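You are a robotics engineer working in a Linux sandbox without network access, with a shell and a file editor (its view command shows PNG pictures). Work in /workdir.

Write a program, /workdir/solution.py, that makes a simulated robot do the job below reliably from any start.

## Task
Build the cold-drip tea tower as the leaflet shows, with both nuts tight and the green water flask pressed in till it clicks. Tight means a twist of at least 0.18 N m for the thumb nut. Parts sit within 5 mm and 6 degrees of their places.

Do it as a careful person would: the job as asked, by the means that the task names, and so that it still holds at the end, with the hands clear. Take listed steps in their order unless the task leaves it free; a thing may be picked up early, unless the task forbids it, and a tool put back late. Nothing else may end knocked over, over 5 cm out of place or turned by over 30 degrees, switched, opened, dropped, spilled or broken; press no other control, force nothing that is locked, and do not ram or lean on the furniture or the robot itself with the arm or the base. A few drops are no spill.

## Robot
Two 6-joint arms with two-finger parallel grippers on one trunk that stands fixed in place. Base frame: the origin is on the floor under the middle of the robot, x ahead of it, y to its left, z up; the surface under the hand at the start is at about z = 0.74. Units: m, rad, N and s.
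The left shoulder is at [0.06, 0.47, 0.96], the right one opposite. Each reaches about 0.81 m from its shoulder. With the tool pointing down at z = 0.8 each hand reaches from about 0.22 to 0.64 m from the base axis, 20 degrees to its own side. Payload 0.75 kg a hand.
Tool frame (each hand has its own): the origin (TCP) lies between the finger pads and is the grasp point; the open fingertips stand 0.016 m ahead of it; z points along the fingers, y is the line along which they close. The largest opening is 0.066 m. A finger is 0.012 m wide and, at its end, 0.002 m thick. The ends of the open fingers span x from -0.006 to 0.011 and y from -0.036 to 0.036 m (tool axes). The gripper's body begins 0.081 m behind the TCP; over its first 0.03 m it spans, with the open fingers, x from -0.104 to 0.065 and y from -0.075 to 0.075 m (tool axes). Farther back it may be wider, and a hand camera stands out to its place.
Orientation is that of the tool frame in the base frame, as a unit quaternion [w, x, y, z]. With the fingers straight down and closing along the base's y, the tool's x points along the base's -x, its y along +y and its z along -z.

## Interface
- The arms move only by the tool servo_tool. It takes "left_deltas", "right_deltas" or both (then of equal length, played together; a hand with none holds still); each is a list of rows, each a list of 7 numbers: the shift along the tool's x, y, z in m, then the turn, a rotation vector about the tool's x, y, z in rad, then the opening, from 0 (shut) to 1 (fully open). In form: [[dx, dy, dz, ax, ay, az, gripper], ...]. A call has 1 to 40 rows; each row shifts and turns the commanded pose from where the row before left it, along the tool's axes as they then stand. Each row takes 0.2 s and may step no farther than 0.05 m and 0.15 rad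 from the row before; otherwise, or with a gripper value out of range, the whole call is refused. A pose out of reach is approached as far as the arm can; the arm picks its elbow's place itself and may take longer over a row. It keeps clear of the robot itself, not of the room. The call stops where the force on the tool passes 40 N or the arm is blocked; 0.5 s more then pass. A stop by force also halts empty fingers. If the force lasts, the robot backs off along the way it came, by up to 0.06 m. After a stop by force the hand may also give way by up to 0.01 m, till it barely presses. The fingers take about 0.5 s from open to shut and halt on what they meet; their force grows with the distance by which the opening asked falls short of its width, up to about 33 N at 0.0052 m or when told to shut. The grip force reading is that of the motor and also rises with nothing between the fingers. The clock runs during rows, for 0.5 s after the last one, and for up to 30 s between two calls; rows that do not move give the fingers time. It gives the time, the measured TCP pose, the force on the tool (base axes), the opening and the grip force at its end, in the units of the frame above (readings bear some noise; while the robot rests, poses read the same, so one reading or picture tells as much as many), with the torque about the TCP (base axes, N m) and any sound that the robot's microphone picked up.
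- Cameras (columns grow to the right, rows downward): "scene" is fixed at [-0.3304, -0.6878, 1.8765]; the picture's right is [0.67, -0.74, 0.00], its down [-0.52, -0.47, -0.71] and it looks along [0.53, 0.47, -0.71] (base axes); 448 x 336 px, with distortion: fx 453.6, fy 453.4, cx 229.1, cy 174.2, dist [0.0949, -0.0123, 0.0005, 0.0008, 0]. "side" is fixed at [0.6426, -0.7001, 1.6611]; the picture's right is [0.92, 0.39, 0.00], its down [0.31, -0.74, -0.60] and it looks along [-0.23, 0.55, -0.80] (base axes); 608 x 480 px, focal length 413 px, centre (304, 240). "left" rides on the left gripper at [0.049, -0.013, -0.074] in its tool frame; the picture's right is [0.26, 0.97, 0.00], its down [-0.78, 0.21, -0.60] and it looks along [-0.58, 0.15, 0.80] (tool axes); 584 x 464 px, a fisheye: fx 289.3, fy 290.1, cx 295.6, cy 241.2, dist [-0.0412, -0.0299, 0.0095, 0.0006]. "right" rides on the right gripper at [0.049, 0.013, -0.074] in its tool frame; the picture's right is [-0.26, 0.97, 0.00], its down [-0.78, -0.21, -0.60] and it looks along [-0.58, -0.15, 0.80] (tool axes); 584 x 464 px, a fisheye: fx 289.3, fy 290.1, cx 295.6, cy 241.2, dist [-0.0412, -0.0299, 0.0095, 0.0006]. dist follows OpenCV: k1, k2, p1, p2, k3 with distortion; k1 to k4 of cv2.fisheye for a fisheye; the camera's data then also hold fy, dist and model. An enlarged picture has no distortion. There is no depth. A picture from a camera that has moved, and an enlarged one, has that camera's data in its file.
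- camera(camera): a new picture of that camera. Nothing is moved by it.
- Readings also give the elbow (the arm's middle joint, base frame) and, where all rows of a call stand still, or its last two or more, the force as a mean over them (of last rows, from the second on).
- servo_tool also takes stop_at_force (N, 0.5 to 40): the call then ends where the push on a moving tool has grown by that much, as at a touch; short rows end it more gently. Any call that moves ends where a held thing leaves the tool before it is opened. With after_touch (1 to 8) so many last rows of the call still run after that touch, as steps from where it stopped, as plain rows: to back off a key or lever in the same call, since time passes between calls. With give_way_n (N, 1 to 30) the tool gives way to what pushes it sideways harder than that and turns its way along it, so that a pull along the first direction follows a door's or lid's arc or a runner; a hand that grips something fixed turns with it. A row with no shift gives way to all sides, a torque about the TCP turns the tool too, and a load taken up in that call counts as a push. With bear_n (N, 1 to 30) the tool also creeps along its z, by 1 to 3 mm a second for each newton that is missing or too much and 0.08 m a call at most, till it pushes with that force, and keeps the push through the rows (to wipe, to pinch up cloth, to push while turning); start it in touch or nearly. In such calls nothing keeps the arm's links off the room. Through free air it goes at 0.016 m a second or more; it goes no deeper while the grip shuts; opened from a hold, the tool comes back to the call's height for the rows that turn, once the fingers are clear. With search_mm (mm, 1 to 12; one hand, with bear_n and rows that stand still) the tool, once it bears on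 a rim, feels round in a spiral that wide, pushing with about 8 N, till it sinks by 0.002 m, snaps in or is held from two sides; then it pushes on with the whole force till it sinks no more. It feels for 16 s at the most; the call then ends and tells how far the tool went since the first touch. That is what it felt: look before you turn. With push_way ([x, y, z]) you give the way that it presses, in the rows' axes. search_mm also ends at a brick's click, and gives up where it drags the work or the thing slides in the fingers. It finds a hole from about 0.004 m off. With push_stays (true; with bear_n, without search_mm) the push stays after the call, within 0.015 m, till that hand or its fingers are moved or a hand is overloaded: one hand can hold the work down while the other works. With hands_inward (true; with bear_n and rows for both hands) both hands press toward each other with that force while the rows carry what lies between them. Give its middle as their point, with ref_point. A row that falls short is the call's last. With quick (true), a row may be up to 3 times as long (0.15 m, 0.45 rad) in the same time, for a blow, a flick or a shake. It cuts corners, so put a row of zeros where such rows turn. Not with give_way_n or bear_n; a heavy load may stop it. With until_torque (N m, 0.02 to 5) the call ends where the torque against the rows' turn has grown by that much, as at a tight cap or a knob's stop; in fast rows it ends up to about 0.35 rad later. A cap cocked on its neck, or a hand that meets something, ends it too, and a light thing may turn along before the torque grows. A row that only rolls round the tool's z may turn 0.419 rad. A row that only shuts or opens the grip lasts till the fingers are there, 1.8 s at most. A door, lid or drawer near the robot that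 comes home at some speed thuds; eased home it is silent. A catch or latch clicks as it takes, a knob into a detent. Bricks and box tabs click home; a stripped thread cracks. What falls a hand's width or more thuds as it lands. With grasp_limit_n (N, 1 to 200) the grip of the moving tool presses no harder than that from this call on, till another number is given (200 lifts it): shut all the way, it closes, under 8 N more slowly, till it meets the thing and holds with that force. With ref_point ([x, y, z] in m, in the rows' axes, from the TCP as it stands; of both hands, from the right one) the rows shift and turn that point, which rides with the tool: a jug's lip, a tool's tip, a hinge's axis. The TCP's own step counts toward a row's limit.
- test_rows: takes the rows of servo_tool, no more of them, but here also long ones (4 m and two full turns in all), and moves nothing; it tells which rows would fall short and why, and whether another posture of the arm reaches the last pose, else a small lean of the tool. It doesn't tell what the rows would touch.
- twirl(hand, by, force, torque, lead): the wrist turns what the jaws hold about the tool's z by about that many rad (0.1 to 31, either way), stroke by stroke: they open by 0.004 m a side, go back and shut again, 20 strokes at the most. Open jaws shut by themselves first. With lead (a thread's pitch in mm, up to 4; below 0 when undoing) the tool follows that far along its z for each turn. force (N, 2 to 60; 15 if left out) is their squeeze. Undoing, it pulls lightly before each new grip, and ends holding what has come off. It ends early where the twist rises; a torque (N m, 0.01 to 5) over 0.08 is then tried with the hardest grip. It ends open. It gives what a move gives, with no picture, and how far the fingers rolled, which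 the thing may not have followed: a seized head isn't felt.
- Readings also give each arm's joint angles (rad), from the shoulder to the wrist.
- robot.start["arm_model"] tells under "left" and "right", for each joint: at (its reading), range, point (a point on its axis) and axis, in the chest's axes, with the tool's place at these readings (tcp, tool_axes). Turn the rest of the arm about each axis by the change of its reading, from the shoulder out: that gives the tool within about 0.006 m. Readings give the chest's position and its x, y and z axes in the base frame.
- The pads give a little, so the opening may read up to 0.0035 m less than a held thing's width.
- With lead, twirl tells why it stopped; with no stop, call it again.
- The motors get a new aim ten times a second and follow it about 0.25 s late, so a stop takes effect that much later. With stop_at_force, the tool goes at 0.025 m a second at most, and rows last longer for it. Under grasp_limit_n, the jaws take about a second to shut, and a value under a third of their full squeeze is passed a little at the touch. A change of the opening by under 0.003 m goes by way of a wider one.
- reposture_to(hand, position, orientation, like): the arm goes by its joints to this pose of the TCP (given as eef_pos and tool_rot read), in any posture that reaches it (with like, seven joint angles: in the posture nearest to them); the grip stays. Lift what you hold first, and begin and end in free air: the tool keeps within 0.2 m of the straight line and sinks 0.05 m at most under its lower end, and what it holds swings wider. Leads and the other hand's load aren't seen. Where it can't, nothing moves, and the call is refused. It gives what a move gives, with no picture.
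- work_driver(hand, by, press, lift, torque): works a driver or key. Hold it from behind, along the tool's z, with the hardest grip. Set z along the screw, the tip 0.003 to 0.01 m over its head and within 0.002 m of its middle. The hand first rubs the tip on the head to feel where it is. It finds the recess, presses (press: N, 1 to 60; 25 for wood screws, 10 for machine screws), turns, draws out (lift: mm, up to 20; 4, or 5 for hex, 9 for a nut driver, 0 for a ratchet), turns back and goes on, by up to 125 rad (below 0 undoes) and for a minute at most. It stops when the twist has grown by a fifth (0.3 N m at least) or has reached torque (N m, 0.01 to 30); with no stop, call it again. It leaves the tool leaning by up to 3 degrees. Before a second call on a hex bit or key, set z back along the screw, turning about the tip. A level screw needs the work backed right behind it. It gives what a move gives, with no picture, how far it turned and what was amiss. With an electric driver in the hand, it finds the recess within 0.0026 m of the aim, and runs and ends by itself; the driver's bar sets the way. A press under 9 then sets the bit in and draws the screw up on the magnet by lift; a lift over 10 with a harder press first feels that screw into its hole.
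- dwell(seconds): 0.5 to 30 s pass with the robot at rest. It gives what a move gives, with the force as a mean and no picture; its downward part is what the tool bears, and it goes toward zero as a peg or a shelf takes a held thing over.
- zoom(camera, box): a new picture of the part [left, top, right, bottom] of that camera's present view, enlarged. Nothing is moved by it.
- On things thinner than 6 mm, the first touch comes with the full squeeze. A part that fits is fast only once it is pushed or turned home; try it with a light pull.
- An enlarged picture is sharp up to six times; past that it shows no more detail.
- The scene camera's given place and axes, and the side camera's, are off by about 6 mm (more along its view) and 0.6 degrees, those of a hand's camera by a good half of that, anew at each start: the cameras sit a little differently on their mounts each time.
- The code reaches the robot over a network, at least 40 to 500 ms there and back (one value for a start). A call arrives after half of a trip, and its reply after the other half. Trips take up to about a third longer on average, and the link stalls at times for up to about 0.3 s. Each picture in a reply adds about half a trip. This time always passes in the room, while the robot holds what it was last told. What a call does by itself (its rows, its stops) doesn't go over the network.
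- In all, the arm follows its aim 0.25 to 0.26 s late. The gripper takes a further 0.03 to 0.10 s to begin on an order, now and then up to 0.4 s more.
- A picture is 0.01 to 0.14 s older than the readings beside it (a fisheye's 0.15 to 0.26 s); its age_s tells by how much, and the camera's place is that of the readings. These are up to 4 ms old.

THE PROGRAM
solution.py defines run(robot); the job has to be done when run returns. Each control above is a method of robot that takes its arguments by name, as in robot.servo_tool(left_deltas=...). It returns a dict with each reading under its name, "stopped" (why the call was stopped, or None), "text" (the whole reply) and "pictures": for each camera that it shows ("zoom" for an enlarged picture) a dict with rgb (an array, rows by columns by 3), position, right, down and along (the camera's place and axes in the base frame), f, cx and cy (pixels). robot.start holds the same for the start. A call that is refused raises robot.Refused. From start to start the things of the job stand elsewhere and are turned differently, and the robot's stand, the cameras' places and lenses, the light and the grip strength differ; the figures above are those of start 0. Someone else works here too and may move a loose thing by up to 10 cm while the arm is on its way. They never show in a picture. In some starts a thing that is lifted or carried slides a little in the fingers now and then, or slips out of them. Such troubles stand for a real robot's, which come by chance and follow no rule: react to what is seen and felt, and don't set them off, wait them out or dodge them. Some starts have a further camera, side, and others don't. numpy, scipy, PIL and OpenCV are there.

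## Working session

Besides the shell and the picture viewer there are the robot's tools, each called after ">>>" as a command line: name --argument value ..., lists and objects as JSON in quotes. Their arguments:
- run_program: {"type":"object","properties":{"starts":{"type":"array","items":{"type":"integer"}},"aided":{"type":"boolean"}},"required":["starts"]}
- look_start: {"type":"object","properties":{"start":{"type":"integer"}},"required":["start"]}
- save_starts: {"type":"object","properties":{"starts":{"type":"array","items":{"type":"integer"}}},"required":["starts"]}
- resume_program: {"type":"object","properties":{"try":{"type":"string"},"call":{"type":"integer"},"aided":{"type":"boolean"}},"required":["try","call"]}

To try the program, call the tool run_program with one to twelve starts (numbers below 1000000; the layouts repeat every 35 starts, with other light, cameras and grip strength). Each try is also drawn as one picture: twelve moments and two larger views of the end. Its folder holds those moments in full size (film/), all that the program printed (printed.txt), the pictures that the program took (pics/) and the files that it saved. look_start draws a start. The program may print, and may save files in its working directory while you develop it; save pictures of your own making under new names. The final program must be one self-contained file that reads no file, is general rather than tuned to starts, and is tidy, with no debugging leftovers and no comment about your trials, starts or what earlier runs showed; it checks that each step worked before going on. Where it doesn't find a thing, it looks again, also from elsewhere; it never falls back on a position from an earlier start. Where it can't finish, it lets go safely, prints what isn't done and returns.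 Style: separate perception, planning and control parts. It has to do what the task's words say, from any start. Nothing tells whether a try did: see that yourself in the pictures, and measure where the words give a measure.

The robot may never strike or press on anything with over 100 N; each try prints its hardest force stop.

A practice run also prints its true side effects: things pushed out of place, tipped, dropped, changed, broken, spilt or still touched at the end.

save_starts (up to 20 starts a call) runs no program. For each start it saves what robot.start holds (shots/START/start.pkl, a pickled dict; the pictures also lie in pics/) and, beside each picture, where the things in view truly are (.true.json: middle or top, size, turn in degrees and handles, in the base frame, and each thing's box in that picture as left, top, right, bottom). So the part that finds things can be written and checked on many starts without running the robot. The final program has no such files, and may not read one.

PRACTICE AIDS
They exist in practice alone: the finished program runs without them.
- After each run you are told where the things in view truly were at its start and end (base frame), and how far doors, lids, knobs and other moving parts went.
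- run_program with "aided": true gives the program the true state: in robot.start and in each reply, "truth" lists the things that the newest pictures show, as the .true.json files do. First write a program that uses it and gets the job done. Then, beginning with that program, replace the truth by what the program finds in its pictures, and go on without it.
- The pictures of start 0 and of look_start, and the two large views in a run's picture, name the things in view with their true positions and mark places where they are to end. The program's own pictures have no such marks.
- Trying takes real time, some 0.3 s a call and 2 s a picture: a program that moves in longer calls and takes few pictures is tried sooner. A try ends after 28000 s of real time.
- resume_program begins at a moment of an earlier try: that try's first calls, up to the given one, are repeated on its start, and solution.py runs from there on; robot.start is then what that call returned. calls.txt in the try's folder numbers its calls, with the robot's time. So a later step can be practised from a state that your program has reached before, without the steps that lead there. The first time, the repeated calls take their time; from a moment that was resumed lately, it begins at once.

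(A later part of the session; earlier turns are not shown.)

```bash
cd /workdir; cat src/40_scene.py; cat dev/hooks.py; cat lg p q
```

```text
# ======================================================================================
# Perception: what stands where
# ======================================================================================

TABLE_AREA = np.array([[0.2, -0.72], [0.9, 0.66]])
WORK_AREA = np.array([[0.2, -0.58], [0.75, 0.58]])
ON_TABLE = spread_of(10 * MM, 0.1 * MM, 0.001, 0.2)
FALLEN = spread_of(10 * MM, 2 * MM, 0.05, 0.2)
SLID = spread_of(2 * MM, 0.001 * MM, 1e-5, 0.02)
ON_TOWER = spread_of(1 * MM, 0.5 * MM, 0.006, 0.01)
IN_HAND = spread_of(3 * MM, 3 * MM, 0.04, 0.03)
CAMERA_PLAY = spread_of(1 * MM, 1 * MM, 0.003, 0.003)
SHOWS_FROM_AFAR, SHOWS = 0.33, 0.45


def play_of(views):
    return {view.station: CAMERA_PLAY for view in views}


def end_play(views):
    for view in views:
        view.station.update()


def best_views(thing, views, count):
    def worth(view):
        shown = len(view.free_cells(carry(thing.frame, thing.solid.skin))[0])
        return shown / length(view.eye - thing.middle)
    return [view for view in sorted(views, key=worth)[-count:] if worth(view) > 0]


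def holds_tea(sieve, view):
    """Whether, seen from above, the sieve is much darker inside than on its steel rim."""
    rim, inside = (view.tone[view.free_cells(carry(sieve.frame, circle(r * MM, z * MM, 2 * MM)[0]))][:, 2]
                   for r, z in ((23, 58), (4, 20)))
    return len(rim) > 0 and len(inside) > 0 and np.median(rim) - np.median(inside) > 0.4


def gap_between(first, second):
    return second.distance(carry(first.frame, first.solid.skin)).min()


def overlap(first, second):
    """Whether two things reach into each other by more than a rough guess may be off."""
    def depth(a, b):
        return -b.solid.hull.distance(carry(inverse(b.frame) @ a.frame, [*a.solid.skin, a.solid.middle])).min()

    return (length(first.middle - second.middle) < first.solid.reach + second.solid.reach
            and max(depth(first, second), depth(second, first)) > 3.5 * MM)


class Scene:
    """The parts found so far, the mat on which they lie, and the leaflet, which is in the arms' way.

    `built` gives the pose in which each part of the tower belongs, the plinth first.
    """

    def __init__(self, chains):
        self.calibration = Calibration(chains)
        self.things, self.built, self.mat = [], {}, None
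        self.furniture = [Placed(PLATFORM, pose()),
                          Placed(box((200, 1000), (-800, 800), (700, 840)), pose())]

    def all_of(self, kind):
        return [thing for thing in self.things if thing.kind is kind]

    def missing(self):
        return [kind for kind, count in STOCK.items() for _ in range(count - len(self.all_of(kind)))]

    def loose(self, *kinds):
        return [thing for thing in self.things if thing.kind in kinds and thing not in self.built]

    def on_mat(self, thing):
        return self.mat.distance(carry(thing.frame, thing.solid.skin)).max() < 0

    def forget(self, thing):
        self.things.remove(thing)
        self.built.pop(thing, None)

    def straighten(self):
        """Takes the tower, which sways a little under a hand, to stand straight again."""
        for thing, frame in self.built.items():
            thing.frame = frame

    def take_stock(self, views):
        """Calibrates the arms and finds the parts, both from the same views."""
        self.calibration.solve(views)
        for _ in range(2):
            if self.missing() and self.search(views, *TABLE_AREA):
                spreads = dict.fromkeys(self.things, ON_TABLE)
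                Fit(self.things, views, self.things, spreads, self.calibration).solve(2 * MM)
        self.furniture[1:] = [self._leaflet(self.calibration.landmarks)]
        self.mat = Overview(views, *WORK_AREA).mat()

    def search(self, views, low, high, fallen=False):
        """Looks for the missing parts in an area of the table; returns those it finds."""
        overview, found = Overview(views, low, high), []
        guesses = [guess for kind in dict.fromkeys(self.missing())
                   for rest in (kind.rests if fallen else [kind.rest])
                   for guess in overview.candidates(kind, rest, 3 * STOCK[kind])]
        guesses = [thing for score, thing in sorted(guesses, key=lambda guess: -guess[0]) if score > 0.15]
        while guesses := [guess for guess in guesses if guess.kind in self.missing()
                          and not any(overlap(guess, other) for other in self.things)]:
            rivals = [guess for guess in guesses if guess is guesses[0]
                      or fallen and guess.kind is guesses[0].kind and overlap(guess, guesses[0])]
            shares = [self.refit(rival, best_views(rival, views, 6)) for rival in rivals]
            if max(shares) > SHOWS_FROM_AFAR:
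                found.append(rivals[np.argmax(shares)])
                self.things.append(found[-1])
            guesses = [guess for guess in guesses if guess not in rivals]
        return found

    def review(self, views, low, high):
        """Looks in an area of the table for the missing parts, and for those that have moved."""
        near = [thing for thing in self.loose(*STOCK) if (low < thing.middle[:2]).all() and (thing.middle[:2] < high).all()]
        unseen = [thing for thing in near if not self.confirm(thing, best_views(thing, views, 6))]
        for thing in unseen:
            self.forget(thing)
        self.search(views, low, high, fallen=True)
        for thing in unseen:
            if thing.kind in self.missing() and not any(overlap(thing, other) for other in self.things):
                self.things.append(thing)

    def refit(self, thing, views):
        """Measures a loose part anew; tells how well it shows."""
        laid_out = np.allclose(thing.frame[2], raised(thing.kind.rest, TABLE_Z)[2], atol=0.003)
        spread, before = ON_TABLE if laid_out else FALLEN, thing.frame
        Fit([thing], views, self.things, {thing: spread}).solve(2.5 * MM, 1 * MM)
        share = Fit([thing], views, self.things, {thing: spread, **play_of(views)}).solve(1 * MM).support(thing)
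        thing.spin_like(before)
        self.find_knob(thing, views)
        end_play(views)
        return share

    def find_knob(self, thing, views, most=np.pi):
        """Turns the dripper, which is round but for its dark knob, till that fits the pictures."""
        def evidence(angle):
            frame = spun(thing.frame, angle)
            outlines = outlines_of([Thing(KNOB, frame)], views, [Thing(DRIPPER, frame), *others])
            return 3 * np.cos(angle) + sum(
                (outline.support() - 0.4) @ (0.5 + 2 * outline.tangents[:, 1] ** 2)
                + np.tanh(outline.darkness() - 0.2).sum() for outline in outlines)

        if thing.kind is DRIPPER:
            others, best = [other for other in self.things if other is not thing], 0
            for angles in (np.arange(-most, most, 0.03), np.linspace(-0.02, 0.02, 5)):
                best = max(best + angles, key=evidence)
            thing.frame = spun(thing.frame, best)

    def confirm(self, thing, views):
        """Tells whether a loose part is about where it was; if so, it is measured anew."""
        before = thing.frame
        if self.refit(thing, views) < SHOWS:
            thing.frame = before
        return thing.frame is not before

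    def follow_tower(self, views):
        """Measures anew where the tower stands, for it slides when it is pushed."""
        self.straighten()
        tower = list(self.built)
        spreads = {tower[0]: SLID, **play_of(views)}
        Fit(tower, views, self.things, spreads, stacked=True).solve(2.5 * MM, 0.7 * MM)
        self.built = {thing: thing.frame for thing in tower}
        end_play(views)

    def measure_at_tower(self, thing, views, pivot):
        """Measures a part at the tower against what is built; tells how well it shows."""
        whole = [view for view in views if view.fisheye is not None]
        self.follow_tower(whole)
        self.track(thing, whole, pivot)
        others = [other for other in self.built if other is not thing]
        spreads = {thing: IN_HAND, **dict.fromkeys(others[1:], ON_TOWER), **play_of(views)}
        share = Fit([thing] + others, views, self.things, spreads).solve(1.5 * MM).support(thing)
        thing.face(pivot[:3, 1])
        self.find_knob(thing, views, 0.6)
        return share

    def track(self, thing, views, pivot):
        """Finds a part again that may have slid or swung about the y axis of `pivot`."""
        expected, random, best = thing.frame, np.random.default_rng(0), (-1, None)
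        for attempt in range(24):
            slip = random.normal(0, [4 * MM, MM, 4 * MM, 0.05, 0.15, 0.05]) * np.sqrt(attempt / 8)
            thing.frame = pivot @ nudged(pose(), slip) @ inverse(pivot) @ expected
            Fit([thing], views, self.things, {thing: 2 * IN_HAND}).solve(3 * MM, 1 * MM)
            fit = Fit([thing], views, self.things, {thing: IN_HAND, **play_of(views)}).solve(0.8 * MM, 0.5 * MM)
            best = max(best, (fit.support(thing), thing.frame), key=lambda found: found[0])
            end_play(views)
            if best[0] > 0.75 - 0.012 * attempt:
                break
        thing.frame = best[1]
        thing.face(pivot[:3, 1])

    @staticmethod
    def _leaflet(landmarks):
        """A block behind the leaning plane on which most of the high landmarks lie."""
        points = landmarks[(np.abs(landmarks - [0.8, 0.1, 0.92]) < [0.25, 0.6, 0.13]).all(1)]
        if len(points) < 20:
            return Placed(box((680, 1000), (-150, 500), (740, 1040)), pose())
        trios = points[np.random.default_rng(0).integers(len(points), size=(200, 3))]
        normals = unit(np.cross(trios[:, 1] - trios[:, 0], trios[:, 2] - trios[:, 0]))
        close = np.abs(((points - trios[:, :1]) * normals[:, None]).sum(2)) < 4 * MM
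        points = points[close[(close.sum(1) * (length(normals) > 0.9)).argmax()]]
        normal = np.linalg.svd(points - points.mean(0), full_matrices=False)[2][2]
        normal *= np.sign(normal[0])
        across = unit(np.cross(UP, normal))
        frame = pose(points.mean(0), np.c_[normal, across, np.cross(normal, across)])
        local = within(frame, points) / MM
        return Placed(box((-2, 150), (local[:, 1].min() - 25, local[:, 1].max() + 25),
                          (-300, local[:, 2].max() + 25)), frame)


"development instruments: logs, overlays, checkpoints"
import os
os.environ['OMP_NUM_THREADS']=os.environ['OPENBLAS_NUM_THREADS']='1'
import sys, time, pickle, json, functools, traceback, shutil, numpy as np, cv2
import sol as S, draw, util
from sol import *
cv2.setNumThreads(1)
np.set_printoptions(precision=1,suppress=True,linewidth=200)
class G: support=0; calls=0; t=0; depth=0; job=None; truth={}; n=0; t0=time.time(); f=None; opt={}
def log(*a):
    if G.f is None: G.f=open('log.txt','w')
    print(f'{G.calls:4d} {G.t:5.0f} '+' '*G.depth,*a,file=G.f,flush=True)
class Proxy:
    def __init__(s,r): s.r=r;s.start=r.start;s.Refused=r.Refused
    def __getattr__(s,n):
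        def f(**k):
            G.calls+=1
            try: r=getattr(s.r,n)(**k)
            except s.r.Refused as e: log('REFUSED',n,e);raise
            G.t=r.get('time',G.t)
            extra=[l for l in r['text'].split('\n') if l and not l.startswith(('left_','right_','chest','time','truth','left joints allow','right joints allow'))]
            if n not in('camera','zoom') and (extra or r['stopped']): log('TEXT',n,r['stopped'],extra)
            if 'truth' in r: G.truth=r['truth']
            G.last=r
            return r
        return f
def wrapm(cls,name,before=None,after=None):
    if not hasattr(cls,name): return
    old=getattr(cls,name)
    @functools.wraps(old)
    def f(*a,**k):
        if before: before(*a,**k)
        G.depth+=1
        try: r=old(*a,**k)
        except Setback as e:
            if not hasattr(e,'seen'): e.seen=1;log('SETBACK',name,e)
            raise
        finally: G.depth-=1
        if after: after(r,*a,**k)
        return r
    setattr(cls,name,f)
def state(job):
    sc=job.scene
    return dict(things=[(t.kind.name,t.frame) for t in sc.things],built={sc.things.index(t):f for t,f in sc.built.items()},
        furniture=[(p.solid.corners,p.frame) for p in sc.furniture],cal=(sc.calibration.mean,sc.calibration.information),
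        arms={h:dict({k:v for k,v in a.__dict__.items() if k not in('robot','chain','held','partner')},chain=(a.chain.mount,a.chain.errors,a.chain.shoulder),held=sc.things.index(a.held) if a.held in sc.things else None) for h,a in job.hands.arms.items()},
        mat=sc.mat and sc.mat.corners,calls=G.calls,extra={k:v for k,v in job.__dict__.items() if isinstance(v,(int,float,str,set))})
def restore(st,robot=None):
    K={k.name:k for k in STOCK};things=[Thing(K[n],f) for n,f in st['things']]
    def init(a,robot,h):
        d=dict(st['arms'][h]);m,e,sh=d.pop('chain');a.lead=np.zeros(6);a.extra_sag=np.zeros(6);a.adrift=True;a.held_gap=0;a.__dict__.update(d);a.robot=robot;a.chain=Chain(h,sh,m);a.chain.errors=np.r_[e,np.zeros(len(a.chain.errors)-len(e))]
        a.held=None if d['held'] is None else things[d['held']]
    old=Arm.__init__;Arm.__init__=init
    try: job=Job(robot)
    finally: Arm.__init__=old
    sc=job.scene;sc.things=things;sc.built={things[i]:st['built'][i] if isinstance(st['built'],dict) else things[i].frame for i in st['built']};sc.furniture=[Placed(Hull(c/MM),f) for c,f in st['furniture']]
    sc.calibration.mean,sc.calibration.information=st['cal'];job.__dict__.update(st['extra']);G.calls=st['calls']
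    if st.get('mat') is not None: sc.mat=Hull(st['mat']/MM)
    elif sc.built: x,y=list(sc.built)[0].frame[:2,3]/MM;sc.mat=box((x-250,750),(max(y-640,-580),min(y+640,580)),(0,2000))
    return job
def packviews(views):
    sts=list(dict.fromkeys(v.station for v in views))
    return dict(stations=[(s.chain.side,s.q,s.gap,s.other[1],s.other[2]) for s in sts],
      views=[(sts.index(v.station),cv2.imencode('.jpg',v.rgb,[1,97,cv2.IMWRITE_JPEG_SAMPLING_FACTOR,cv2.IMWRITE_JPEG_SAMPLING_FACTOR_444])[1],v.focal,v.centre+.5,v.fisheye) for v in views])
def unpackviews(d,job):
    C={h:a.chain for h,a in job.hands.arms.items()};O={'left':'right','right':'left'}
    sts=[Station((C[h],q,g),(C[O[h]],q2,g2)) for h,q,g,q2,g2 in d['stations']]
    return [View(dict(rgb=cv2.imdecode(j,1),f=f[0],fy=f[1],cx=c[0],cy=c[1],dist=k,model='fisheye' if k is not None else None),sts[i]) for i,j,f,c,k in d['views']]
def record(tag,views,**k):
    os.makedirs('m',exist_ok=True);G.n+=1
    pickle.dump(dict(state=state(G.job),views=packviews(views),truth=G.truth,**k),open(f'm/{G.calls:04d}_{tag}.pkl','wb'))
def load(path):
    d=pickle.load(open(path,'rb'));job=restore(d['state']);return d,job,unpackviews(d['views'],job)
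def checkpoint(tag):
    os.makedirs('ck',exist_ok=True);pickle.dump(state(G.job),open(f'ck/{G.calls}.pkl','wb'));log('CHECKPOINT',tag,f'real {time.time()-G.t0:.0f} cpu {time.process_time():.0f} {time.strftime("%H:%M")}')
def short(t): return t.kind.name.split()[-1] if 'shelf' not in t.kind.name else t.kind.name[:5]
def desc(s):
    T=s.tool;q=G.job.planner.chains[s.side].joints(T,s.flipped)
    return f"{s.side[0]} c{s.cost:.1f} t{np.degrees(np.arccos(-T[2,2]))*(1 if T[2,0]<=0 else -1):.0f} {f'sw{np.degrees(s.sweep):.0f} ' if s.sweep else ''}at {np.round(T[:3,3]*1e3).astype(int)} q{q}"
def true_of(t):
    T=G.truth['things'] if isinstance(G.truth,dict) and 'things' in G.truth else G.truth
    c=[x for x in T or [] if t.kind.name in x['name']]
    if not c: return ''
    x=min(c,key=lambda x:length(t.middle-x['centre']));return f"true {np.array(x['centre'])*1e3} y{x.get('yaw')} t{x.get('tilt')}"+(str({k:v for k,v in x.items() if k not in('name','centre','yaw','box','size','boxes','tilt','foot_top_z')} or ''))
def install():
    locked(Scene,'take_stock');locked(Scene,'review')
    wrapm(Job,'do',lambda j,st,*a:checkpoint(f'STEP {st.kind.name}'))
    wrapm(Scene,'take_stock',lambda s,v:record('stock',v),lambda r,s,v:log('missing',[k.name for k in s.missing()]))
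    wrapm(Job,'make',lambda j,m,*a:log('plan',m.how,short(m.thing),desc(m.take),'>',desc(m.put)))
    def c0(s,t,v,*a,**k):
        G.before=t.frame
        if s.built and len(v)==1 and not getattr(G,'lock',0): record('confirm_'+short(t),v,thing=(t.kind.name,t.frame))
    wrapm(Scene,'confirm',c0,lambda r,s,t,v,*a,**k:log('confirm',short(t),r,f'{G.support:.2f}',difference(t.frame,G.before)*1e3,t.middle*1e3))
    def s0(s,v,*a,**k):
        if s.built: record('search',v,args=a,kw=k)
    wrapm(Scene,'review',s0)
    wrapm(Scene,'search',None,lambda r,s,*a,**k:s.built and log('search',[(short(t),t.middle*1e3,int(np.degrees(np.arccos(t.frame[2,2]*.999999)))) for t in r]))
    wrapm(Fit,'support',None,lambda r,*a:setattr(G,'support',r))
    def m0(s,t,v,*a,**k): G.before=t.frame;record('tower_'+short(t),v,thing=s.things.index(t),args=a,kw=k)
    wrapm(Scene,'measure_at_tower',m0)
    wrapm(Fitting,'measure',None,lambda r,f,*a,**k:log('measure',short(f.thing),f'{G.support:.2f}','change',difference(f.thing.frame,G.before)*1e3,'off seat',difference(f.thing.frame,f.seat())*1e3,true_of(f.thing)))
    wrapm(Arm,'lower',None,lambda r,a,g,p,*x,**k:log('lower',a.side[0],'miss',a.miss(g,p)*1e3,'F',a.force))
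    def bf(r,s,a,m): G.seg=getattr(G,'seg',[])+[(m*100,r*100)]
    wrapm(Screwing,'beyond_friction',None,bf)
    def sk(r,s,a,st): x=np.array(G.seg).round().astype(int).T;G.seg=[];log('stroke',round(np.degrees(r[0])),'M',x[0],'net',x[1],true_of(s.thing))
    wrapm(Screwing,'stroke',None,sk)
    wrapm(Planner,'turning',None,lambda r,*a:log('turning',desc(r)))
    wrapm(Arm,'square_up',None,lambda r,a,g,p,*x,**k:log('square',a.side[0],'miss',a.miss(g,p)*1e3))
    wrapm(Arm,'set_gap',None,lambda r,a,*x,**k:log('gap',a.side[0],x,f'{a.gap*1e3:.1f}'))
    wrapm(Arm,'travel',None,lambda r,a,p,*x,**k:log('travel',a.side[0],len(p),'dq',(a.q-p[-1])*1e3))
    wrapm(Arm,'_reposture',None,lambda r,a,q:log('reposture',a.side[0],'dq',(a.q-q)*1e3))
    wrapm(Arm,'nudge',None,lambda r,a,w,sw=(0,0,0),*x,**k:log('. nudge',a.side[0],w@about_z(a.q[0])*1e3,np.array(sw)*1e3 if np.any(sw) else '','went',r@about_z(a.q[0])*1e3,'F',a.force@about_z(a.q[0]),f'{a.borne:.1f}'))
def st_done(job): return job.done or len(job.scene.built)-1
def run(robot,resume=None,body=None):
    shutil.copy('/workdir/dev/sol.py','sol_used.py');install();robot=Proxy(robot)
    G.job=job=restore(pickle.load(open(resume,'rb')),robot) if resume else Job(robot)
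    if resume and job.scene.built: job.take_stock=lambda:0;job.done=st_done(job)
    try: body(job) if body else job.run()
    except BaseException: log(traceback.format_exc());print(traceback.format_exc()[-600:])
    checkpoint('END')
def resync(job,calls):
    "for a resume at a moment without its own checkpoint"
    G.calls=calls
    for a in job.hands.arms.values():
        a.held=None;a._read(a.robot.start);a.command=a.chain.motor_pose(a.q-a._sag(a.q));a.adrift=True;a.opening=min(1,a.gap/FULL_GAP)
def locked(cls,name):
    import fcntl,ctypes
    old=getattr(cls,name)
    def f(*a,**k):
        if getattr(G,'lock',0): return old(*a,**k)
        with open(f'/tmp/heavy{os.getpid()%2}.lock','w') as h:
            fcntl.flock(h,fcntl.LOCK_EX);G.lock=1
            try: return old(*a,**k)
            finally: G.lock=0;ctypes.CDLL(None).malloc_trim(0)
    setattr(cls,name,f)
#!/bin/sh
# lg run [from [to]] : compact log
awk -v a=${2:-0} -v b=${3:-99999} '$1+0>=a&&$1+0<=b||$1+0==0' /workdir/runs/$1/log.txt | sed 's/  */ /g; s/\[ /[/g; s/ \]/]/g; s/\. / /g; s/\.\]/]/g' | cut -c1-200
#!/bin/sh
rm -f /tmp/a.png; sh /workdir/dev/build.sh
OMP_NUM_THREADS=1 OPENBLAS_NUM_THREADS=1 PYTHONPATH=$PYTHONPATH:/workdir/dev exec python "$@"
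#!/bin/sh
OMP_NUM_THREADS=1 OPENBLAS_NUM_THREADS=1 PYTHONPATH=$PYTHONPATH:/workdir/dev exec python "$@"
```

```bash
cd /workdir; for r in 39 41 15 9 49; do echo == $r; cat runs/026_start$r/printed.txt | cut -c1-150 | tail -14; done; ./lg 026_start39 733 1102 | grep -vE "nudge|travel|repos|lower|gap" | cut -c1-170 | tail -32
```

```text
== 39
Setback: the round-holed shelf slipped out of the fingers
Setback: the thumb nut slipped out of the fingers
Setback: the thumb nut is no longer where it was
Setback: the thumb nut is no longer where it was
Setback: the thumb nut is no longer where it was
Setback: the thumb nut is no longer where it was
Setback: the thumb nut is no longer where it was
Giving up: the thumb nut is nowhere to be seen
Not done: thumb nut, brass dripper, green water flask, walnut lid
== 41
Setback: the square-holed shelf isn't where it was left
Setback: the thumb nut slipped out of the fingers
Setback: the thumb nut is no longer where it was
Setback: the thumb nut is no longer where it was
Setback: the thumb nut is no longer where it was
Setback: the thumb nut is no longer where it was
Setback: the thumb nut is no longer where it was
Setback: the thumb nut is no longer where it was
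Giving up: the thumb nut is nowhere to be seen
Not done: thumb nut, brass dripper, green water flask, walnut lid
== 15
Setback: the thumb nut slipped out of the fingers
Setback: the thumb nut doesn't go in
Setback: the thumb nut doesn't go in
Setback: the thumb nut doesn't go in
Setback: the thumb nut doesn't go in
Setback: the thumb nut doesn't go in
Setback: the thumb nut doesn't go in
Setback: the thumb nut doesn't go in
Giving up: too many setbacks
Not done: thumb nut, thumb nut, brass dripper, green water flask, walnut lid
== 9
Setback: the right arm can't change its posture: it found no way there; nothing moved
Setback: the right arm can't change its posture: it found no way there; nothing moved
Setback: the right arm can't change its posture: it found no way there; nothing moved
Setback: the thumb nut slipped out of the fingers
Setback: the thumb nut is no longer where it was
Setback: the thumb nut is no longer where it was
Giving up: the thumb nut is nowhere to be seen
Not done: thumb nut, brass dripper, green water flask, walnut lid
== 49
Setback: the square-holed shelf isn't held as it should be
Setback: the square-holed shelf isn't held as it should be
Setback: the drip spreader doesn't go in
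Setback: the fingers missed the thumb nut
Setback: the thumb nut is not on its stud
Setback: the thumb nut is no longer where it was
Giving up: the thumb nut is nowhere to be seen
Not done: thumb nut, brass dripper, green water flask, walnut lid
 756 1108 confirm nut True 0.85 [0.2 0.5 -0 0 0 -0] [353.8 52.2 753]
 756 1108 plan fit nut r c0.8 t30 at [351 51 762] q[1.2 0.9 1.2 -0.5 0.8 1.3] > r c0.3 t30 at [573 -171 1039] q[0.5 0.5 1 0.1 1.1 -0]
 759 1129 confirm nut True 0.85 [-0.4 -0.1 -0 -0 -0 0] [353.4 52.1 753]
 773 1149 measure nut 0.88 change [0.1 -0.1 0.1 -17.5 -12.2 0.1] off seat [0.7 -1.4 39.5 -13.2 -2.8 -0] true [580 -169 1070] y122.0 t0
 781 1156 measure nut 0.85 change [-0.6 -0 -0.1 8.3 -1.4 -0] off seat [-1.2 0.2 9.4 8.5 1.3 -0] true [579 -168 1040] y121.0 t1
 792 1166 measure nut 0.83 change [0.1 -0.7 0.2 -16.5 0.9 -0.2] off seat [0.5 -0 0.5 -0.6 -12.6 -0] true [579 -169 1031] y122.0 t0
 800 1174 measure nut 0.82 change [0.9 1.7 0 5.5 -2.5 -0.1] off seat [0.8 0.4 0 5.5 -2.5 0] true [580 -168 1030] y122.0 t0
 800 1174 turning r c0.7 t53 sw120 at [575 -181 1043] q[0.2 0.7 0.9 1 1.4 -1.4]
 807 1191 measure nut 0.82 change [0.5 0.3 0.5 -3.6 -8.6 -3.7] off seat [0.3 -0.1 8 -3.6 -8.6 -0] true [580 -168 1030] y122.0 t0
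 823 1211 stroke 120 M [2 8 7 4 4 6 4 2] net [0 2 0 -1 0 1 0 -1] true [580 -168 1030] y6.0 t0
 838 1232 stroke 120 M [7 10 8 0 10 3 1 9] net [3 2 1 -4 6 -2 -3 7] true [581 -167 1030] y-112.0 t0
 854 1254 stroke 120 M [5 9 6 1 9 6 8 6] net [0 1 -1 -2 5 1 5 3] true [581 -167 1029] y127.0 t0
 869 1274 stroke 120 M [5 8 7 3 5 2 5 7] net [0 0 0 0 0 -3 1 3] true [581 -168 1029] y7.0 t0
 884 1294 stroke 120 M [9 2 9 4 10 5 1 3] net [4 -6 2 1 5 0 -3 -1] true [581 -166 1029] y-112.0 t0
 899 1314 stroke 120 M [6 9 5 0 4 3 9 5] net [0 2 -2 -4 -1 -2 5 1] true [582 -168 1028] y127.0 t0
 913 1333 stroke 120 M [7 6 4 5 5 7 7 6] net [1 -1 -3 2 0 2 2 2] true [580 -168 1028] y7.0 t0
 928 1354 stroke 120 M [7 7 4 0 0 2 5 9] net [1 0 -2 -3 -5 -3 0 4] true [581 -168 1027] y-113.0 t0
 943 1374 stroke 120 M [5 7 8 4 12 7 6 6] net [-1 0 2 1 7 2 1 1] true [581 -167 1027] y125.0 t0
 960 1396 stroke 120 M [8 6 9 5 9 1 8 7] net [2 -1 3 2 4 -4 3 2] true [581 -168 1026] y6.0 t0
 975 1416 stroke 120 M [7 12 4 5 6 4 6 6] net [1 5 -2 1 1 -1 1 1] true [582 -167 1026] y-113.0 t0
 991 1437 stroke 120 M [9 7 7 3 9 6 9 6] net [3 0 1 -1 4 1 4 1] true [580 -167 1026] y126.0 t0
1005 1457 stroke 120 M [6 7 7 3 7 6 6 6] net [0 0 1 -1 2 1 1 1] true [580 -168 1025] y7.0 t0
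1020 1477 stroke 120 M [6 4 4 4 3 6 7 4] net [0 -3 -2 0 -2 1 2 -1] true [582 -168 1025] y-106.0 t0
1036 1497 stroke 120 M [10 5 8 5 5 2 6 7] net [4 -2 2 1 0 -3 0 2] true [581 -168 1024] y135.0 t0
1050 1516 stroke 120 M [9 7 8 1 4 5 4 6] net [3 0 2 -3 -1 0 -2 1] true [581 -168 1024] y9.0 t0
1064 1536 stroke 120 M [12 8 8 4 9 5 5 3] net [5 1 2 0 4 0 0 -2] true [581 -167 1023] y-110.0 t0
1077 1554 stroke 120 M [7 7 9 1 6 7 11 1] net [0 0 3 -3 1 2 6 -4] true [582 -167 1023] y130.0 t0
1086 1567 stroke 34 M [14 31 33] net [7 24 26] true [579 -167 1023] y97.0 t0
1095 1578 stroke 4 M [40] net [33] true [581 -168 1023] y94.0 t0
1102 1582 measure nut 0.82 change [0.9 -0.8 0.6 -2.8 -5.6 56] off seat [0.3 -0.1 0.6 -2.6 -5.7 -0] true [580 -168 1023] y95.0 t0
1102 1582 CHECKPOINT STEP thumb nut real 2207 cpu 275 22:54
1102 1582 plan fit nut l c1.4 t60 at [537 184 759] q[-0.3 0.8 1.8 1.1 -0.7 -0.6] > l c0.6 t60 at [571 -28 1036] q[-0.8 0.7 0.9 -0 0.4 -0]
```

```bash
cd /workdir; ./lg 026_start39 1102 | grep -n -B14 -A12 -m1 "SETBACK" | cut -c1-220; echo; ./lg 026_start49 1206 | grep -B30 -A3 -m1 "SETBACK" | cut -c1-200
```

```text
132-1227 1741  nudge r [0 -0.1 0.2] [0 0 -261.8] went [0.7 -0.7 0.3] F [6.7 -0.1 0.2] -0.6
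133-1228 1742  nudge r [-0.6 0.7 -0.5] [13.4 -9.1 -258.2] went [-0.1 0.1 0] F [6.6 -0.7 0.1] -0.7
134-1229 1743  nudge r [-0.5 0.6 -0.5] [15.8 12.1 -255] went [-7.2 1.1 3.2] F [-9.4 -1.7 -10.5] -9.3
135-1230 1744  nudge r [6.7 -0.9 -0.6] [15.6 -2.8 -258.6] went [8.9 -2.7 -0.7] F [-8.3 -2 -3.6] -2.6
136-1230 1744 stroke 60 M [5 2 5 5] net [0 -2 1 0] true [585 -32 1031] y-20.0 t1
137-1231 1745 gap r (0.0475,) 47.2
138-1232 1749 travel r 5 dq [1 1.7 -5.9 0.3 1.9 2.5]
139-1233 1750  nudge r [-0.4 -0.9 -8.4] went [-0.2 -0.5 -8.2] F [3.3 -0 0.7] 0.3
140-1233 1750 lower r miss [0.1 -0.4 -0.2 -1.5 -0 -7.1] F [2.9 1.6 0.7]
141-1234 1751 gap r (0, 200) 27.0
142-1235 1752  nudge r [0 -0.1 0.1] [0 0 -261.8] went [0.9 -0.5 0.1] F [6.6 -0.1 0.3] -0.5
143-1236 1753  nudge r [-0.8 0.5 -0.4] [4.3 -3.7 -260.5] went [-1 1.3 -0.1] F [6.2 0.1 0.6] -0.2
144-1237 1754  nudge r [0.1 -0.8 -0.3] [13.3 1 -248.8] went [-5.9 -2 4] F [-8.5 -0.9 -9.4] -8.3
145-1238 1755 TEXT servo_tool stopped in row 1 (right hand): the held thing left the tool; the commanded pose is now the measured one ['stopped in row 1 (right hand): the held thing left the tool; the com
146:1238 1755 SETBACK nudge the thumb nut slipped out of the fingers
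147-1239 1756 gap r (0.0475,) 47.5
148-1240 1757  nudge r [0 0 3] went [-0.3 0.2 2.2] F [-5.1 -0.1 -2.3] -1.6
149-1241 1758  nudge r [0 0 19.4] went [-0.7 0.5 20] F [-4.2 -0.8 -2.4] -1.7
150-1242 1759 gap r (0.066,) 65.7
151-1243 1762 reposture r dq [-2 7.8 13.5 2.3 2.1 -2]
152-1244 1768 travel r 3 dq [2 17.8 -32.7 -0.5 4.3 20]
153-1246 1773 travel r 1 dq [0.2 12.1 -24.4 1.1 6.6 6.8]
154-1249 1784 travel r 2 dq [10.7 8.9 -16 -8.2 -1.6 15.4]
155-1251 1786 reposture l dq [-1.5 32.7 -0.5 -2 4.6 1.1]
156-1253 1796 travel l 2 dq [1.1 -5.1 11.8 1 -8 1.9]
157-1256 1807 travel l 1 dq [-0.8 -7.6 2.2 4.5 5.3 1.3]
158-1257 1807 confirm dish False 0.43 [0 0 0 0 0 0] [405.9 -176.7 746]

1248 1796 measure nut 0.86 change [-0.8 -0.2 0.1 -1.9 14.2 -0.4] off seat [0.4 -0.5 0.9 -20.6 -13.4 -0] true [580 117 1031] y-150.0 t1
1249 1800  nudge l [0 0 2.3] went [-1 -0.1 0.8] F [-3.1 -0.1 -2.8] -2.4
1250 1802 gap l (0.0475,) 47.3
1251 1803  nudge l [0 0 3] went [-0.3 -0 1.9] F [-2.5 -0.5 -1.9] -1.6
1252 1804  nudge l [0 0 36.6] went [-0.5 0 53.6] F [-5.1 0.2 -2.4] -1.3
1256 1805 measure nut 0.88 change [0.3 0.1 0.2 1.2 6.3 -0] off seat [-1.2 -0.4 0.2 1.2 6.3 -0] true [580 117 1030] y-150.0 t0
1256 1805 turning l c1.0 t50 sw90 at [562 122 1044] q[-0.8 0.6 1 0.8 1.1 -1.3]
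1257 1813 travel r 1 dq [-7 0.2 4.1 10.3 0.7 -8.7]
1258 1816 travel l 2 dq [-3.2 -3.8 -1.4 -2.4 4.9 -11.9]
1259 1824 travel r 1 dq [4.4 -2.7 1.5 -3.6 -3.1 0.4]
1263 1824 measure nut 0.84 change [-0.9 -0.6 0.1 6.5 -7.4 2.5] off seat [-0.2 -0.2 7.6 6.5 -7.4 0] true [580 117 1030] y-150.0 t0
1264 1827 gap l (0.0475,) 47.3
1265 1828  nudge l [0.3 2.6 -12] went [0.4 2.3 -12.1] F [3.1 -0.2 1.8] 1.3
1266 1829  nudge l [0 0 -12] went [-0.2 0.7 -13.3] F [5 -0 1.6] 0.9
1267 1830  nudge l [0.1 -0.3 -8.6] went [-0.2 0.1 -9] F [5.2 0.1 1.4] 0.7
1267 1830 lower l miss [-0.1 -0.6 0.4 -3 -9.3 -9.9] F [3.6 -3.8 1.4]
1268 1832 gap l (0, 200) 27.2
1269 1833  nudge l [0.5 -0.4 -0.3] [-0 0 -261.8] went [2.2 -0.4 0.6] F [5.6 -0.9 -0.2] -0.9
1270 1834  nudge l [-1.7 0.1 -0.6] [8.9 -8.8 -271.5] went [-2.4 -0.3 0] F [6.1 -0.7 0.4] -0.4
1271 1835  nudge l [0.7 0.4 -0.4] [10 -17.4 -245.7] went [0.2 -0.4 -0.3] F [7.6 -0.3 0.4] -0.6
1272 1836  nudge l [0.6 0.7 -0.5] [3.6 -13.5 -255.5] went [-2.6 2.6 10.1] F [-3.8 -0.5 -1.9] -1.3
1273 1837  nudge l [3 -2.1 -0.6] [25.2 6.6 -262.8] went [6.3 0.5 -4.9] F [-4.8 -0 2.6] 3.3
1274 1839  nudge l [-3.4 -2.5 0.6] [9 -12.1 -272.6] went [-0.9 -3 0] F [-4.4 -0.4 7.4] 8.0
1274 1839 stroke 90 M [7 5 3 8 8 10] net [0 -1 -1 1 0 1] true [583 118 1036] y120.0 t0
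1275 1840  nudge l [0 0 5.6] went [0.2 0 0.1] F [-5.8 -0.1 3.5] 4.3
1276 1841 gap l (0.0475,) 47.1
1277 1845 travel l 5 dq [0.9 6.4 -16.6 -6.2 5.8 4.8]
1278 1846  nudge l [-1.4 -0 -8.6] went [-2 0.3 -10.1] F [3.9 -0.1 0.3] -0.2
1278 1846 lower l miss [0.1 -0.7 1.5 -4.7 -8.4 -7.6] F [2.6 -2.9 0.3]
1279 1847 gap l (0, 200) 0.1
1279 1847 SETBACK do the fingers missed the thumb nut
1280 1849 gap l (0.0475,) 48.1
1281 1850  nudge l [0 0 3] went [0.2 0.3 5.2] F [-4.3 0.1 -1.6] -1.0
1282 1851  nudge l [0 0 30.3] went [-0.8 -1.3 39.9] F [-7.3 -0.1 -1.3] 0.2
```

```bash
cd /workdir; ./lg 026_start49 | grep -n "STEP drip spreader" ; ./lg 026_start49 | awk '/STEP drip spreader/{c++} c==1' | sed -n '12,75p' | cut -c1-170; ./lg 026_start49 1225 1248 | cut -c1-170
```

```text
502: 563 864 CHECKPOINT STEP drip spreader real 1135 cpu 154 22:35
632: 733 1056 CHECKPOINT STEP drip spreader real 1472 cpu 194 22:40
 572 878  nudge r [0 0 3] went [-0.2 -0 0.2] F [2.4 0.5 -3.1] -1.9
 573 880  nudge r [0 0 41.8] went [1.7 0.3 40.5] F [2.8 0.5 -4.6] -3.5
 574 884 travel l 1 dq [-6.5 -8.8 15.6 3 -9.8 -10.6]
 576 889 reposture r dq [-2.2 5.2 13.6 -50.4 4.4 49.1]
 577 892 travel r 3 dq [0.8 -0.6 5.6 3.4 -4.8 -4.8]
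 578 897 travel l 1 dq [2.4 4.4 -5.8 3.2 3.6 -1.4]
 582 898 measure spreader 0.89 change [-0.1 -0.2 0.1 7.7 -1.2 -0.1] off seat [-2.9 0.5 29.5 8.2 4.1 0] true [579 49 993] y-167.0 t0
 583 902  nudge r [2 -2.1 -8] went [2.3 -2.9 -5.3] F [-5.2 0.7 -0.7] -0.4
 584 903  nudge r [-0.3 0.8 -8] went [-0.1 -0.2 -8.5] F [5.4 -1.5 0.4] 0.2
 585 904  nudge r [-0.1 0.9 -4.1] went [-0.1 1.2 -1] F [5 0.2 0] -0.2
 586 905  nudge r [0 0 -3.1] went [-0.3 -0.2 -11.4] F [7.6 -0.6 0.6] 0.4
 587 906  nudge r [0 0 0] [7.6 -16.9 1.4] went [1.5 -0.9 11.9] F [9.5 0.1 -1.3] -1.7
 588 907  nudge r [-1.3 0.8 -3.6] [-5.1 16.3 2.7] went [-1.8 1.2 1.1] F [-9.9 0.1 -0.7] -0.2
 589 908  nudge r [0.5 -0.3 -4.7] went [1.5 0.3 -4.3] F [2 -0.7 1.3] 1.2
 589 908 lower r miss [-0.3 -1.1 -0.4 -11.3 9.7 -1.9] F [2 0.7 1.3]
 593 909 measure spreader 0.89 change [-0.2 0.4 -0.1 0.1 1.3 0.4] off seat [0.2 1.2 11.2 10.5 -7.5 -0] true [582 49 975] y-166.0 t0
 594 913  nudge r [-0.9 -0.9 -2.5] went [-1.1 -0.2 -5.8] F [0 0.4 -0.7] -0.7
 595 914  nudge r [0.2 -0.7 0] went [-0 -1.4 0.1] F [-0.8 -0.7 -0.6] -0.6
 596 915  nudge r [0.2 0.7 0] went [0.1 -0.1 -0.1] F [-1 -0.3 -0.7] -0.7
 597 916  nudge r [0.1 0.8 0] went [0.2 0.3 -0.2] F [5.7 0.5 0.5] 0.3
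 597 916 lower r miss [-0.3 0.3 -0.7 -3.8 -2.2 2.6] F [4.2 3.9 0.5]
 598 917  nudge r [0 0 -3] went [0.3 0.2 -2.6] F [5.8 0.1 2.8] 2.6
 599 918  nudge r [0 0 -3] went [0.9 0.1 0.3] F [8.6 -1.6 6.3] 6.1
 599 918 lower r miss [-1 -0.6 -11 -10.1 1.8 4.7] F [7.8 4 6.3]
 603 919 measure spreader 0.90 change [0.8 -1 -0.5 -27.4 7.4 0.3] off seat [1.2 -0.7 2.2 -17.1 5.5 -0] true [583 49 967] y-167.0 t0
 604 923  nudge r [-0.7 2 0] [17.1 -5.5 -0] went [-0.2 1.3 1.4] F [8.8 -0.6 4.6] 4.3
 605 924  nudge r [0 0 -3] went [-0.2 0.2 0.2] F [7 -0.4 1.7] 1.5
 606 925  nudge r [0 0 -3] went [-0.3 1.1 0.4] F [9.1 -1 6.1] 5.8
 606 925 lower r miss [0.9 -0.9 -12.2 -7.4 9.9 -6.4] F [7.8 4.8 6.1]
 610 926 measure spreader 0.90 change [-0.2 -0.1 -0.1 0.1 2.9 -0.1] off seat [0.5 0.1 4 8.2 -6.8 0] true [581 50 969] y-166.0 t2
 611 930  nudge r [-1 0.7 0] went [-1.1 0.4 -0.2] F [9.9 -0.8 6.8] 6.5
 611 930 lower r miss [0.7 0.3 -11.8 -9.2 7.6 0] F [8.3 5.4 6.8]
 615 931 measure spreader 0.90 change [-0.5 -0.1 0.4 0.7 2.8 0.2] off seat [0.2 0.1 4.1 9.8 -4.7 0] true [580 50 969] y-166.0 t2
 616 936  nudge r [-0.9 -0.2 0] went [-1 0.6 -0] F [5 0.6 4.3] 4.1
 617 937  nudge r [0 0 -3] went [0.6 -0.4 0.1] F [9.4 -0.8 7] 6.7
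 617 937 lower r miss [0.2 0.1 -12.2 -14.7 10.1 2.1] F [7.9 5.1 7]
 621 938 measure spreader 0.87 change [-0.4 0.3 0.5 23.3 -6.6 1.1] off seat [-0.1 0.8 4.9 38.2 -18.4 0] true [579 50 969] y-166.0 t2
 622 942  nudge r [0 0 3] went [-1.4 0.1 2.1] F [-8.8 0.5 -1.7] -1.4
 623 943  nudge r [0 0 7.9] went [-0.7 0.9 6.6] F [-8.3 0.2 -1.8] -1.5
 627 944 measure spreader 0.84 change [0.8 0.2 -0 -0.6 -3.8 0.3] off seat [-2.3 0.4 14 29.4 -13.9 0] true [577 49 978] y-166.0 t1
 628 948  nudge r [1.6 -1.8 0] [-29.4 13.9 -0] went [2.8 -2.3 -11.9] F [-9.7 0.1 2.3] 2.6
 629 949  nudge r [-1.2 0.6 0] went [-0.4 0.3 0.2] F [1.4 -0.6 2.8] 2.8
 630 950  nudge r [-0.8 0.3 0] [15 -19.1 6.3] went [-0.2 1 0.2] F [9.2 0.9 3.8] 3.6
 631 951  nudge r [-0.7 -0.7 0] went [-0.6 -0.1 0] F [10.2 -0.9 4.3] 4.0
 631 951 lower r miss [0.3 -0.6 9.1 0.3 2.8 -4.1] F [8.6 5.5 4.3]
 635 952 measure spreader 0.88 change [0.8 -0.9 -0.8 -27.3 9.7 -0] off seat [1.2 -0.8 1.7 -27.7 6.8 -0] true [579 49 966] y-166.0 t0
 636 956  nudge r [-0.4 1.3 0] [27.7 -6.8 0] went [-0.5 2.1 2.4] F [9.9 -0.1 3.5] 3.2
 637 956  nudge r [0.1 -0.8 -2.4] went [-0.9 -0.1 0.3] F [9.2 0.9 4.2] 3.9
 637 956 lower r miss [1.2 0.1 -2.6 -8.6 1.2 0.5] F [6.7 6.3 4.2]
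 638 958  nudge r [0 0 -3] went [-0.2 -0.6 0.4] F [9.1 -0.8 5.3] 5.0
 638 958 lower r miss [1 0.7 -12.8 -12.8 7.2 5.9] F [7.7 5 5.3]
 642 958 measure spreader 0.87 change [0.3 -0.2 -0.4 -0.2 2.8 0.2] off seat [0.3 -0.2 4.4 12.5 -4.3 -0] true [577 50 969] y-166.0 t2
 643 963  nudge r [-0.6 0.8 0] went [-0.4 0.3 0.1] F [8.1 -1.3 5.8] 5.6
 643 963 lower r miss [0.2 0.1 -12.5 -12.9 4.8 -0] F [7.2 4 5.8]
 647 964 measure spreader 0.88 change [-0.3 0 -0.1 1 1.2 0.1] off seat [0.2 -0 4.4 14 -3.4 -0] true [576 50 969] y-166.0 t2
 648 968  nudge r [-0.6 -0.4 0] went [-0.7 0.5 -0.3] F [7.4 0.1 3.2] 3.0
 649 969  nudge r [0 0 -3] went [-0.6 0.6 0.5] F [9.5 -0.5 6.5] 6.2
 649 969 lower r miss [1.4 -0.1 -12.7 -22.7 10.2 -2.9] F [7.8 5.4 6.5]
 653 970 measure spreader 0.88 change [0.4 -0.4 0.1 -0.8 1.6 0.5] off seat [0.3 0.1 4.7 21.6 -9.1 -0] true [575 49 970] y-166.0 t2
 654 974  nudge r [-0.5 0.8 0] [-21.6 9.1 -0] went [0.7 -0.6 -2.1] F [-7.6 0.7 7.4] 7.6
 654 974 lower r miss [-1.2 -0 -10.6 3.6 1.2 0] F [-6.4 -4.1 7.4]
 658 974 measure spreader 0.89 change [0 0.3 0.4 0.7 -2.4 0.3] off seat [0.8 -0.5 3.2 -3.3 -4.6 -0] true [576 50 968] y-166.0 t1
 659 979  nudge r [0 0 3] went [-0.8 0.7 -0] F [-7.8 -0 5.7] 5.9
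 660 980  nudge r [0 0 10] went [-0.8 0.2 -0.8] F [-9.1 -0.1 1] 1.2
1225 1777  nudge l [0.9 -1.1 -8] [-2 44.2 -0] went [0.1 -3.3 -7.6] F [-6.6 -0 -3.1] -1.9
1226 1778  nudge l [0.8 2.2 -8] went [0.7 2.3 -5.4] F [0.3 0.1 0.5] 0.4
1227 1779  nudge l [0 0 -8] went [0.1 -0.1 -7.6] F [2.3 -0.5 1] 0.6
1228 1780  nudge l [0 0 -7.6] went [0.5 0.3 -7.1] F [1.9 0.9 1.9] 1.6
1228 1780 lower l miss [-0.5 0.1 -0.5 -3.7 -5.7 2.8] F [2.1 -0.3 1.9]
1232 1781 measure nut 0.80 change [-0.9 -0.2 -0.8 8.4 20.8 -0] off seat [-0.4 -0.5 9.7 12.3 26.9 0] true [580 117 1039] y-152.0 t3
1233 1784  nudge l [0.1 0.6 0] [-12.3 -26.9 -0] went [1.7 1.5 -9.1] F [7 -0.5 0.1] -0.8
1234 1786  nudge l [-1.6 -0.9 0] [-16.3 -15.4 0.4] went [-1.8 0.1 -0.2] F [8 -0.3 0.4] -0.6
1235 1786  nudge l [0.3 -1 0] went [-0.3 -0.1 -0.1] F [6.1 0.4 0.4] -0.4
1236 1787  nudge l [0.6 -0.9 0] went [0.2 -0.1 0.1] F [5.3 1.6 -1.4] -2.1
1236 1787 lower l miss [-0.2 -0.9 10 -3.5 10.3 5.7] F [5.3 -1.7 -1.4]
1240 1788 measure nut 0.85 change [-0.8 0.3 0.5 -1.7 1.6 -0.1] off seat [0.1 0.3 0.9 1.8 -8.6 -0] true [580 118 1031] y-151.0 t0
1241 1792  nudge l [0 0 -3] went [1.5 -0.6 0.1] F [6.1 0.3 1.2] 0.4
1242 1793  nudge l [0 0 -3] went [-0.7 -0.1 -0.2] F [6 -0.4 2.6] 1.8
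1243 1794  nudge l [0 0 -3] went [0.1 0 0.1] F [5.6 0.4 4.1] 3.4
1244 1795  nudge l [0 0 -3] went [0.6 -0 -0.1] F [6.1 0.4 5] 4.2
1244 1795 lower l miss [-0.9 1.1 -8.7 18.3 26.9 -7] F [5.3 -3.1 5]
1248 1796 measure nut 0.86 change [-0.8 -0.2 0.1 -1.9 14.2 -0.4] off seat [0.4 -0.5 0.9 -20.6 -13.4 -0] true [580 117 1031] y-150.0 t1
```

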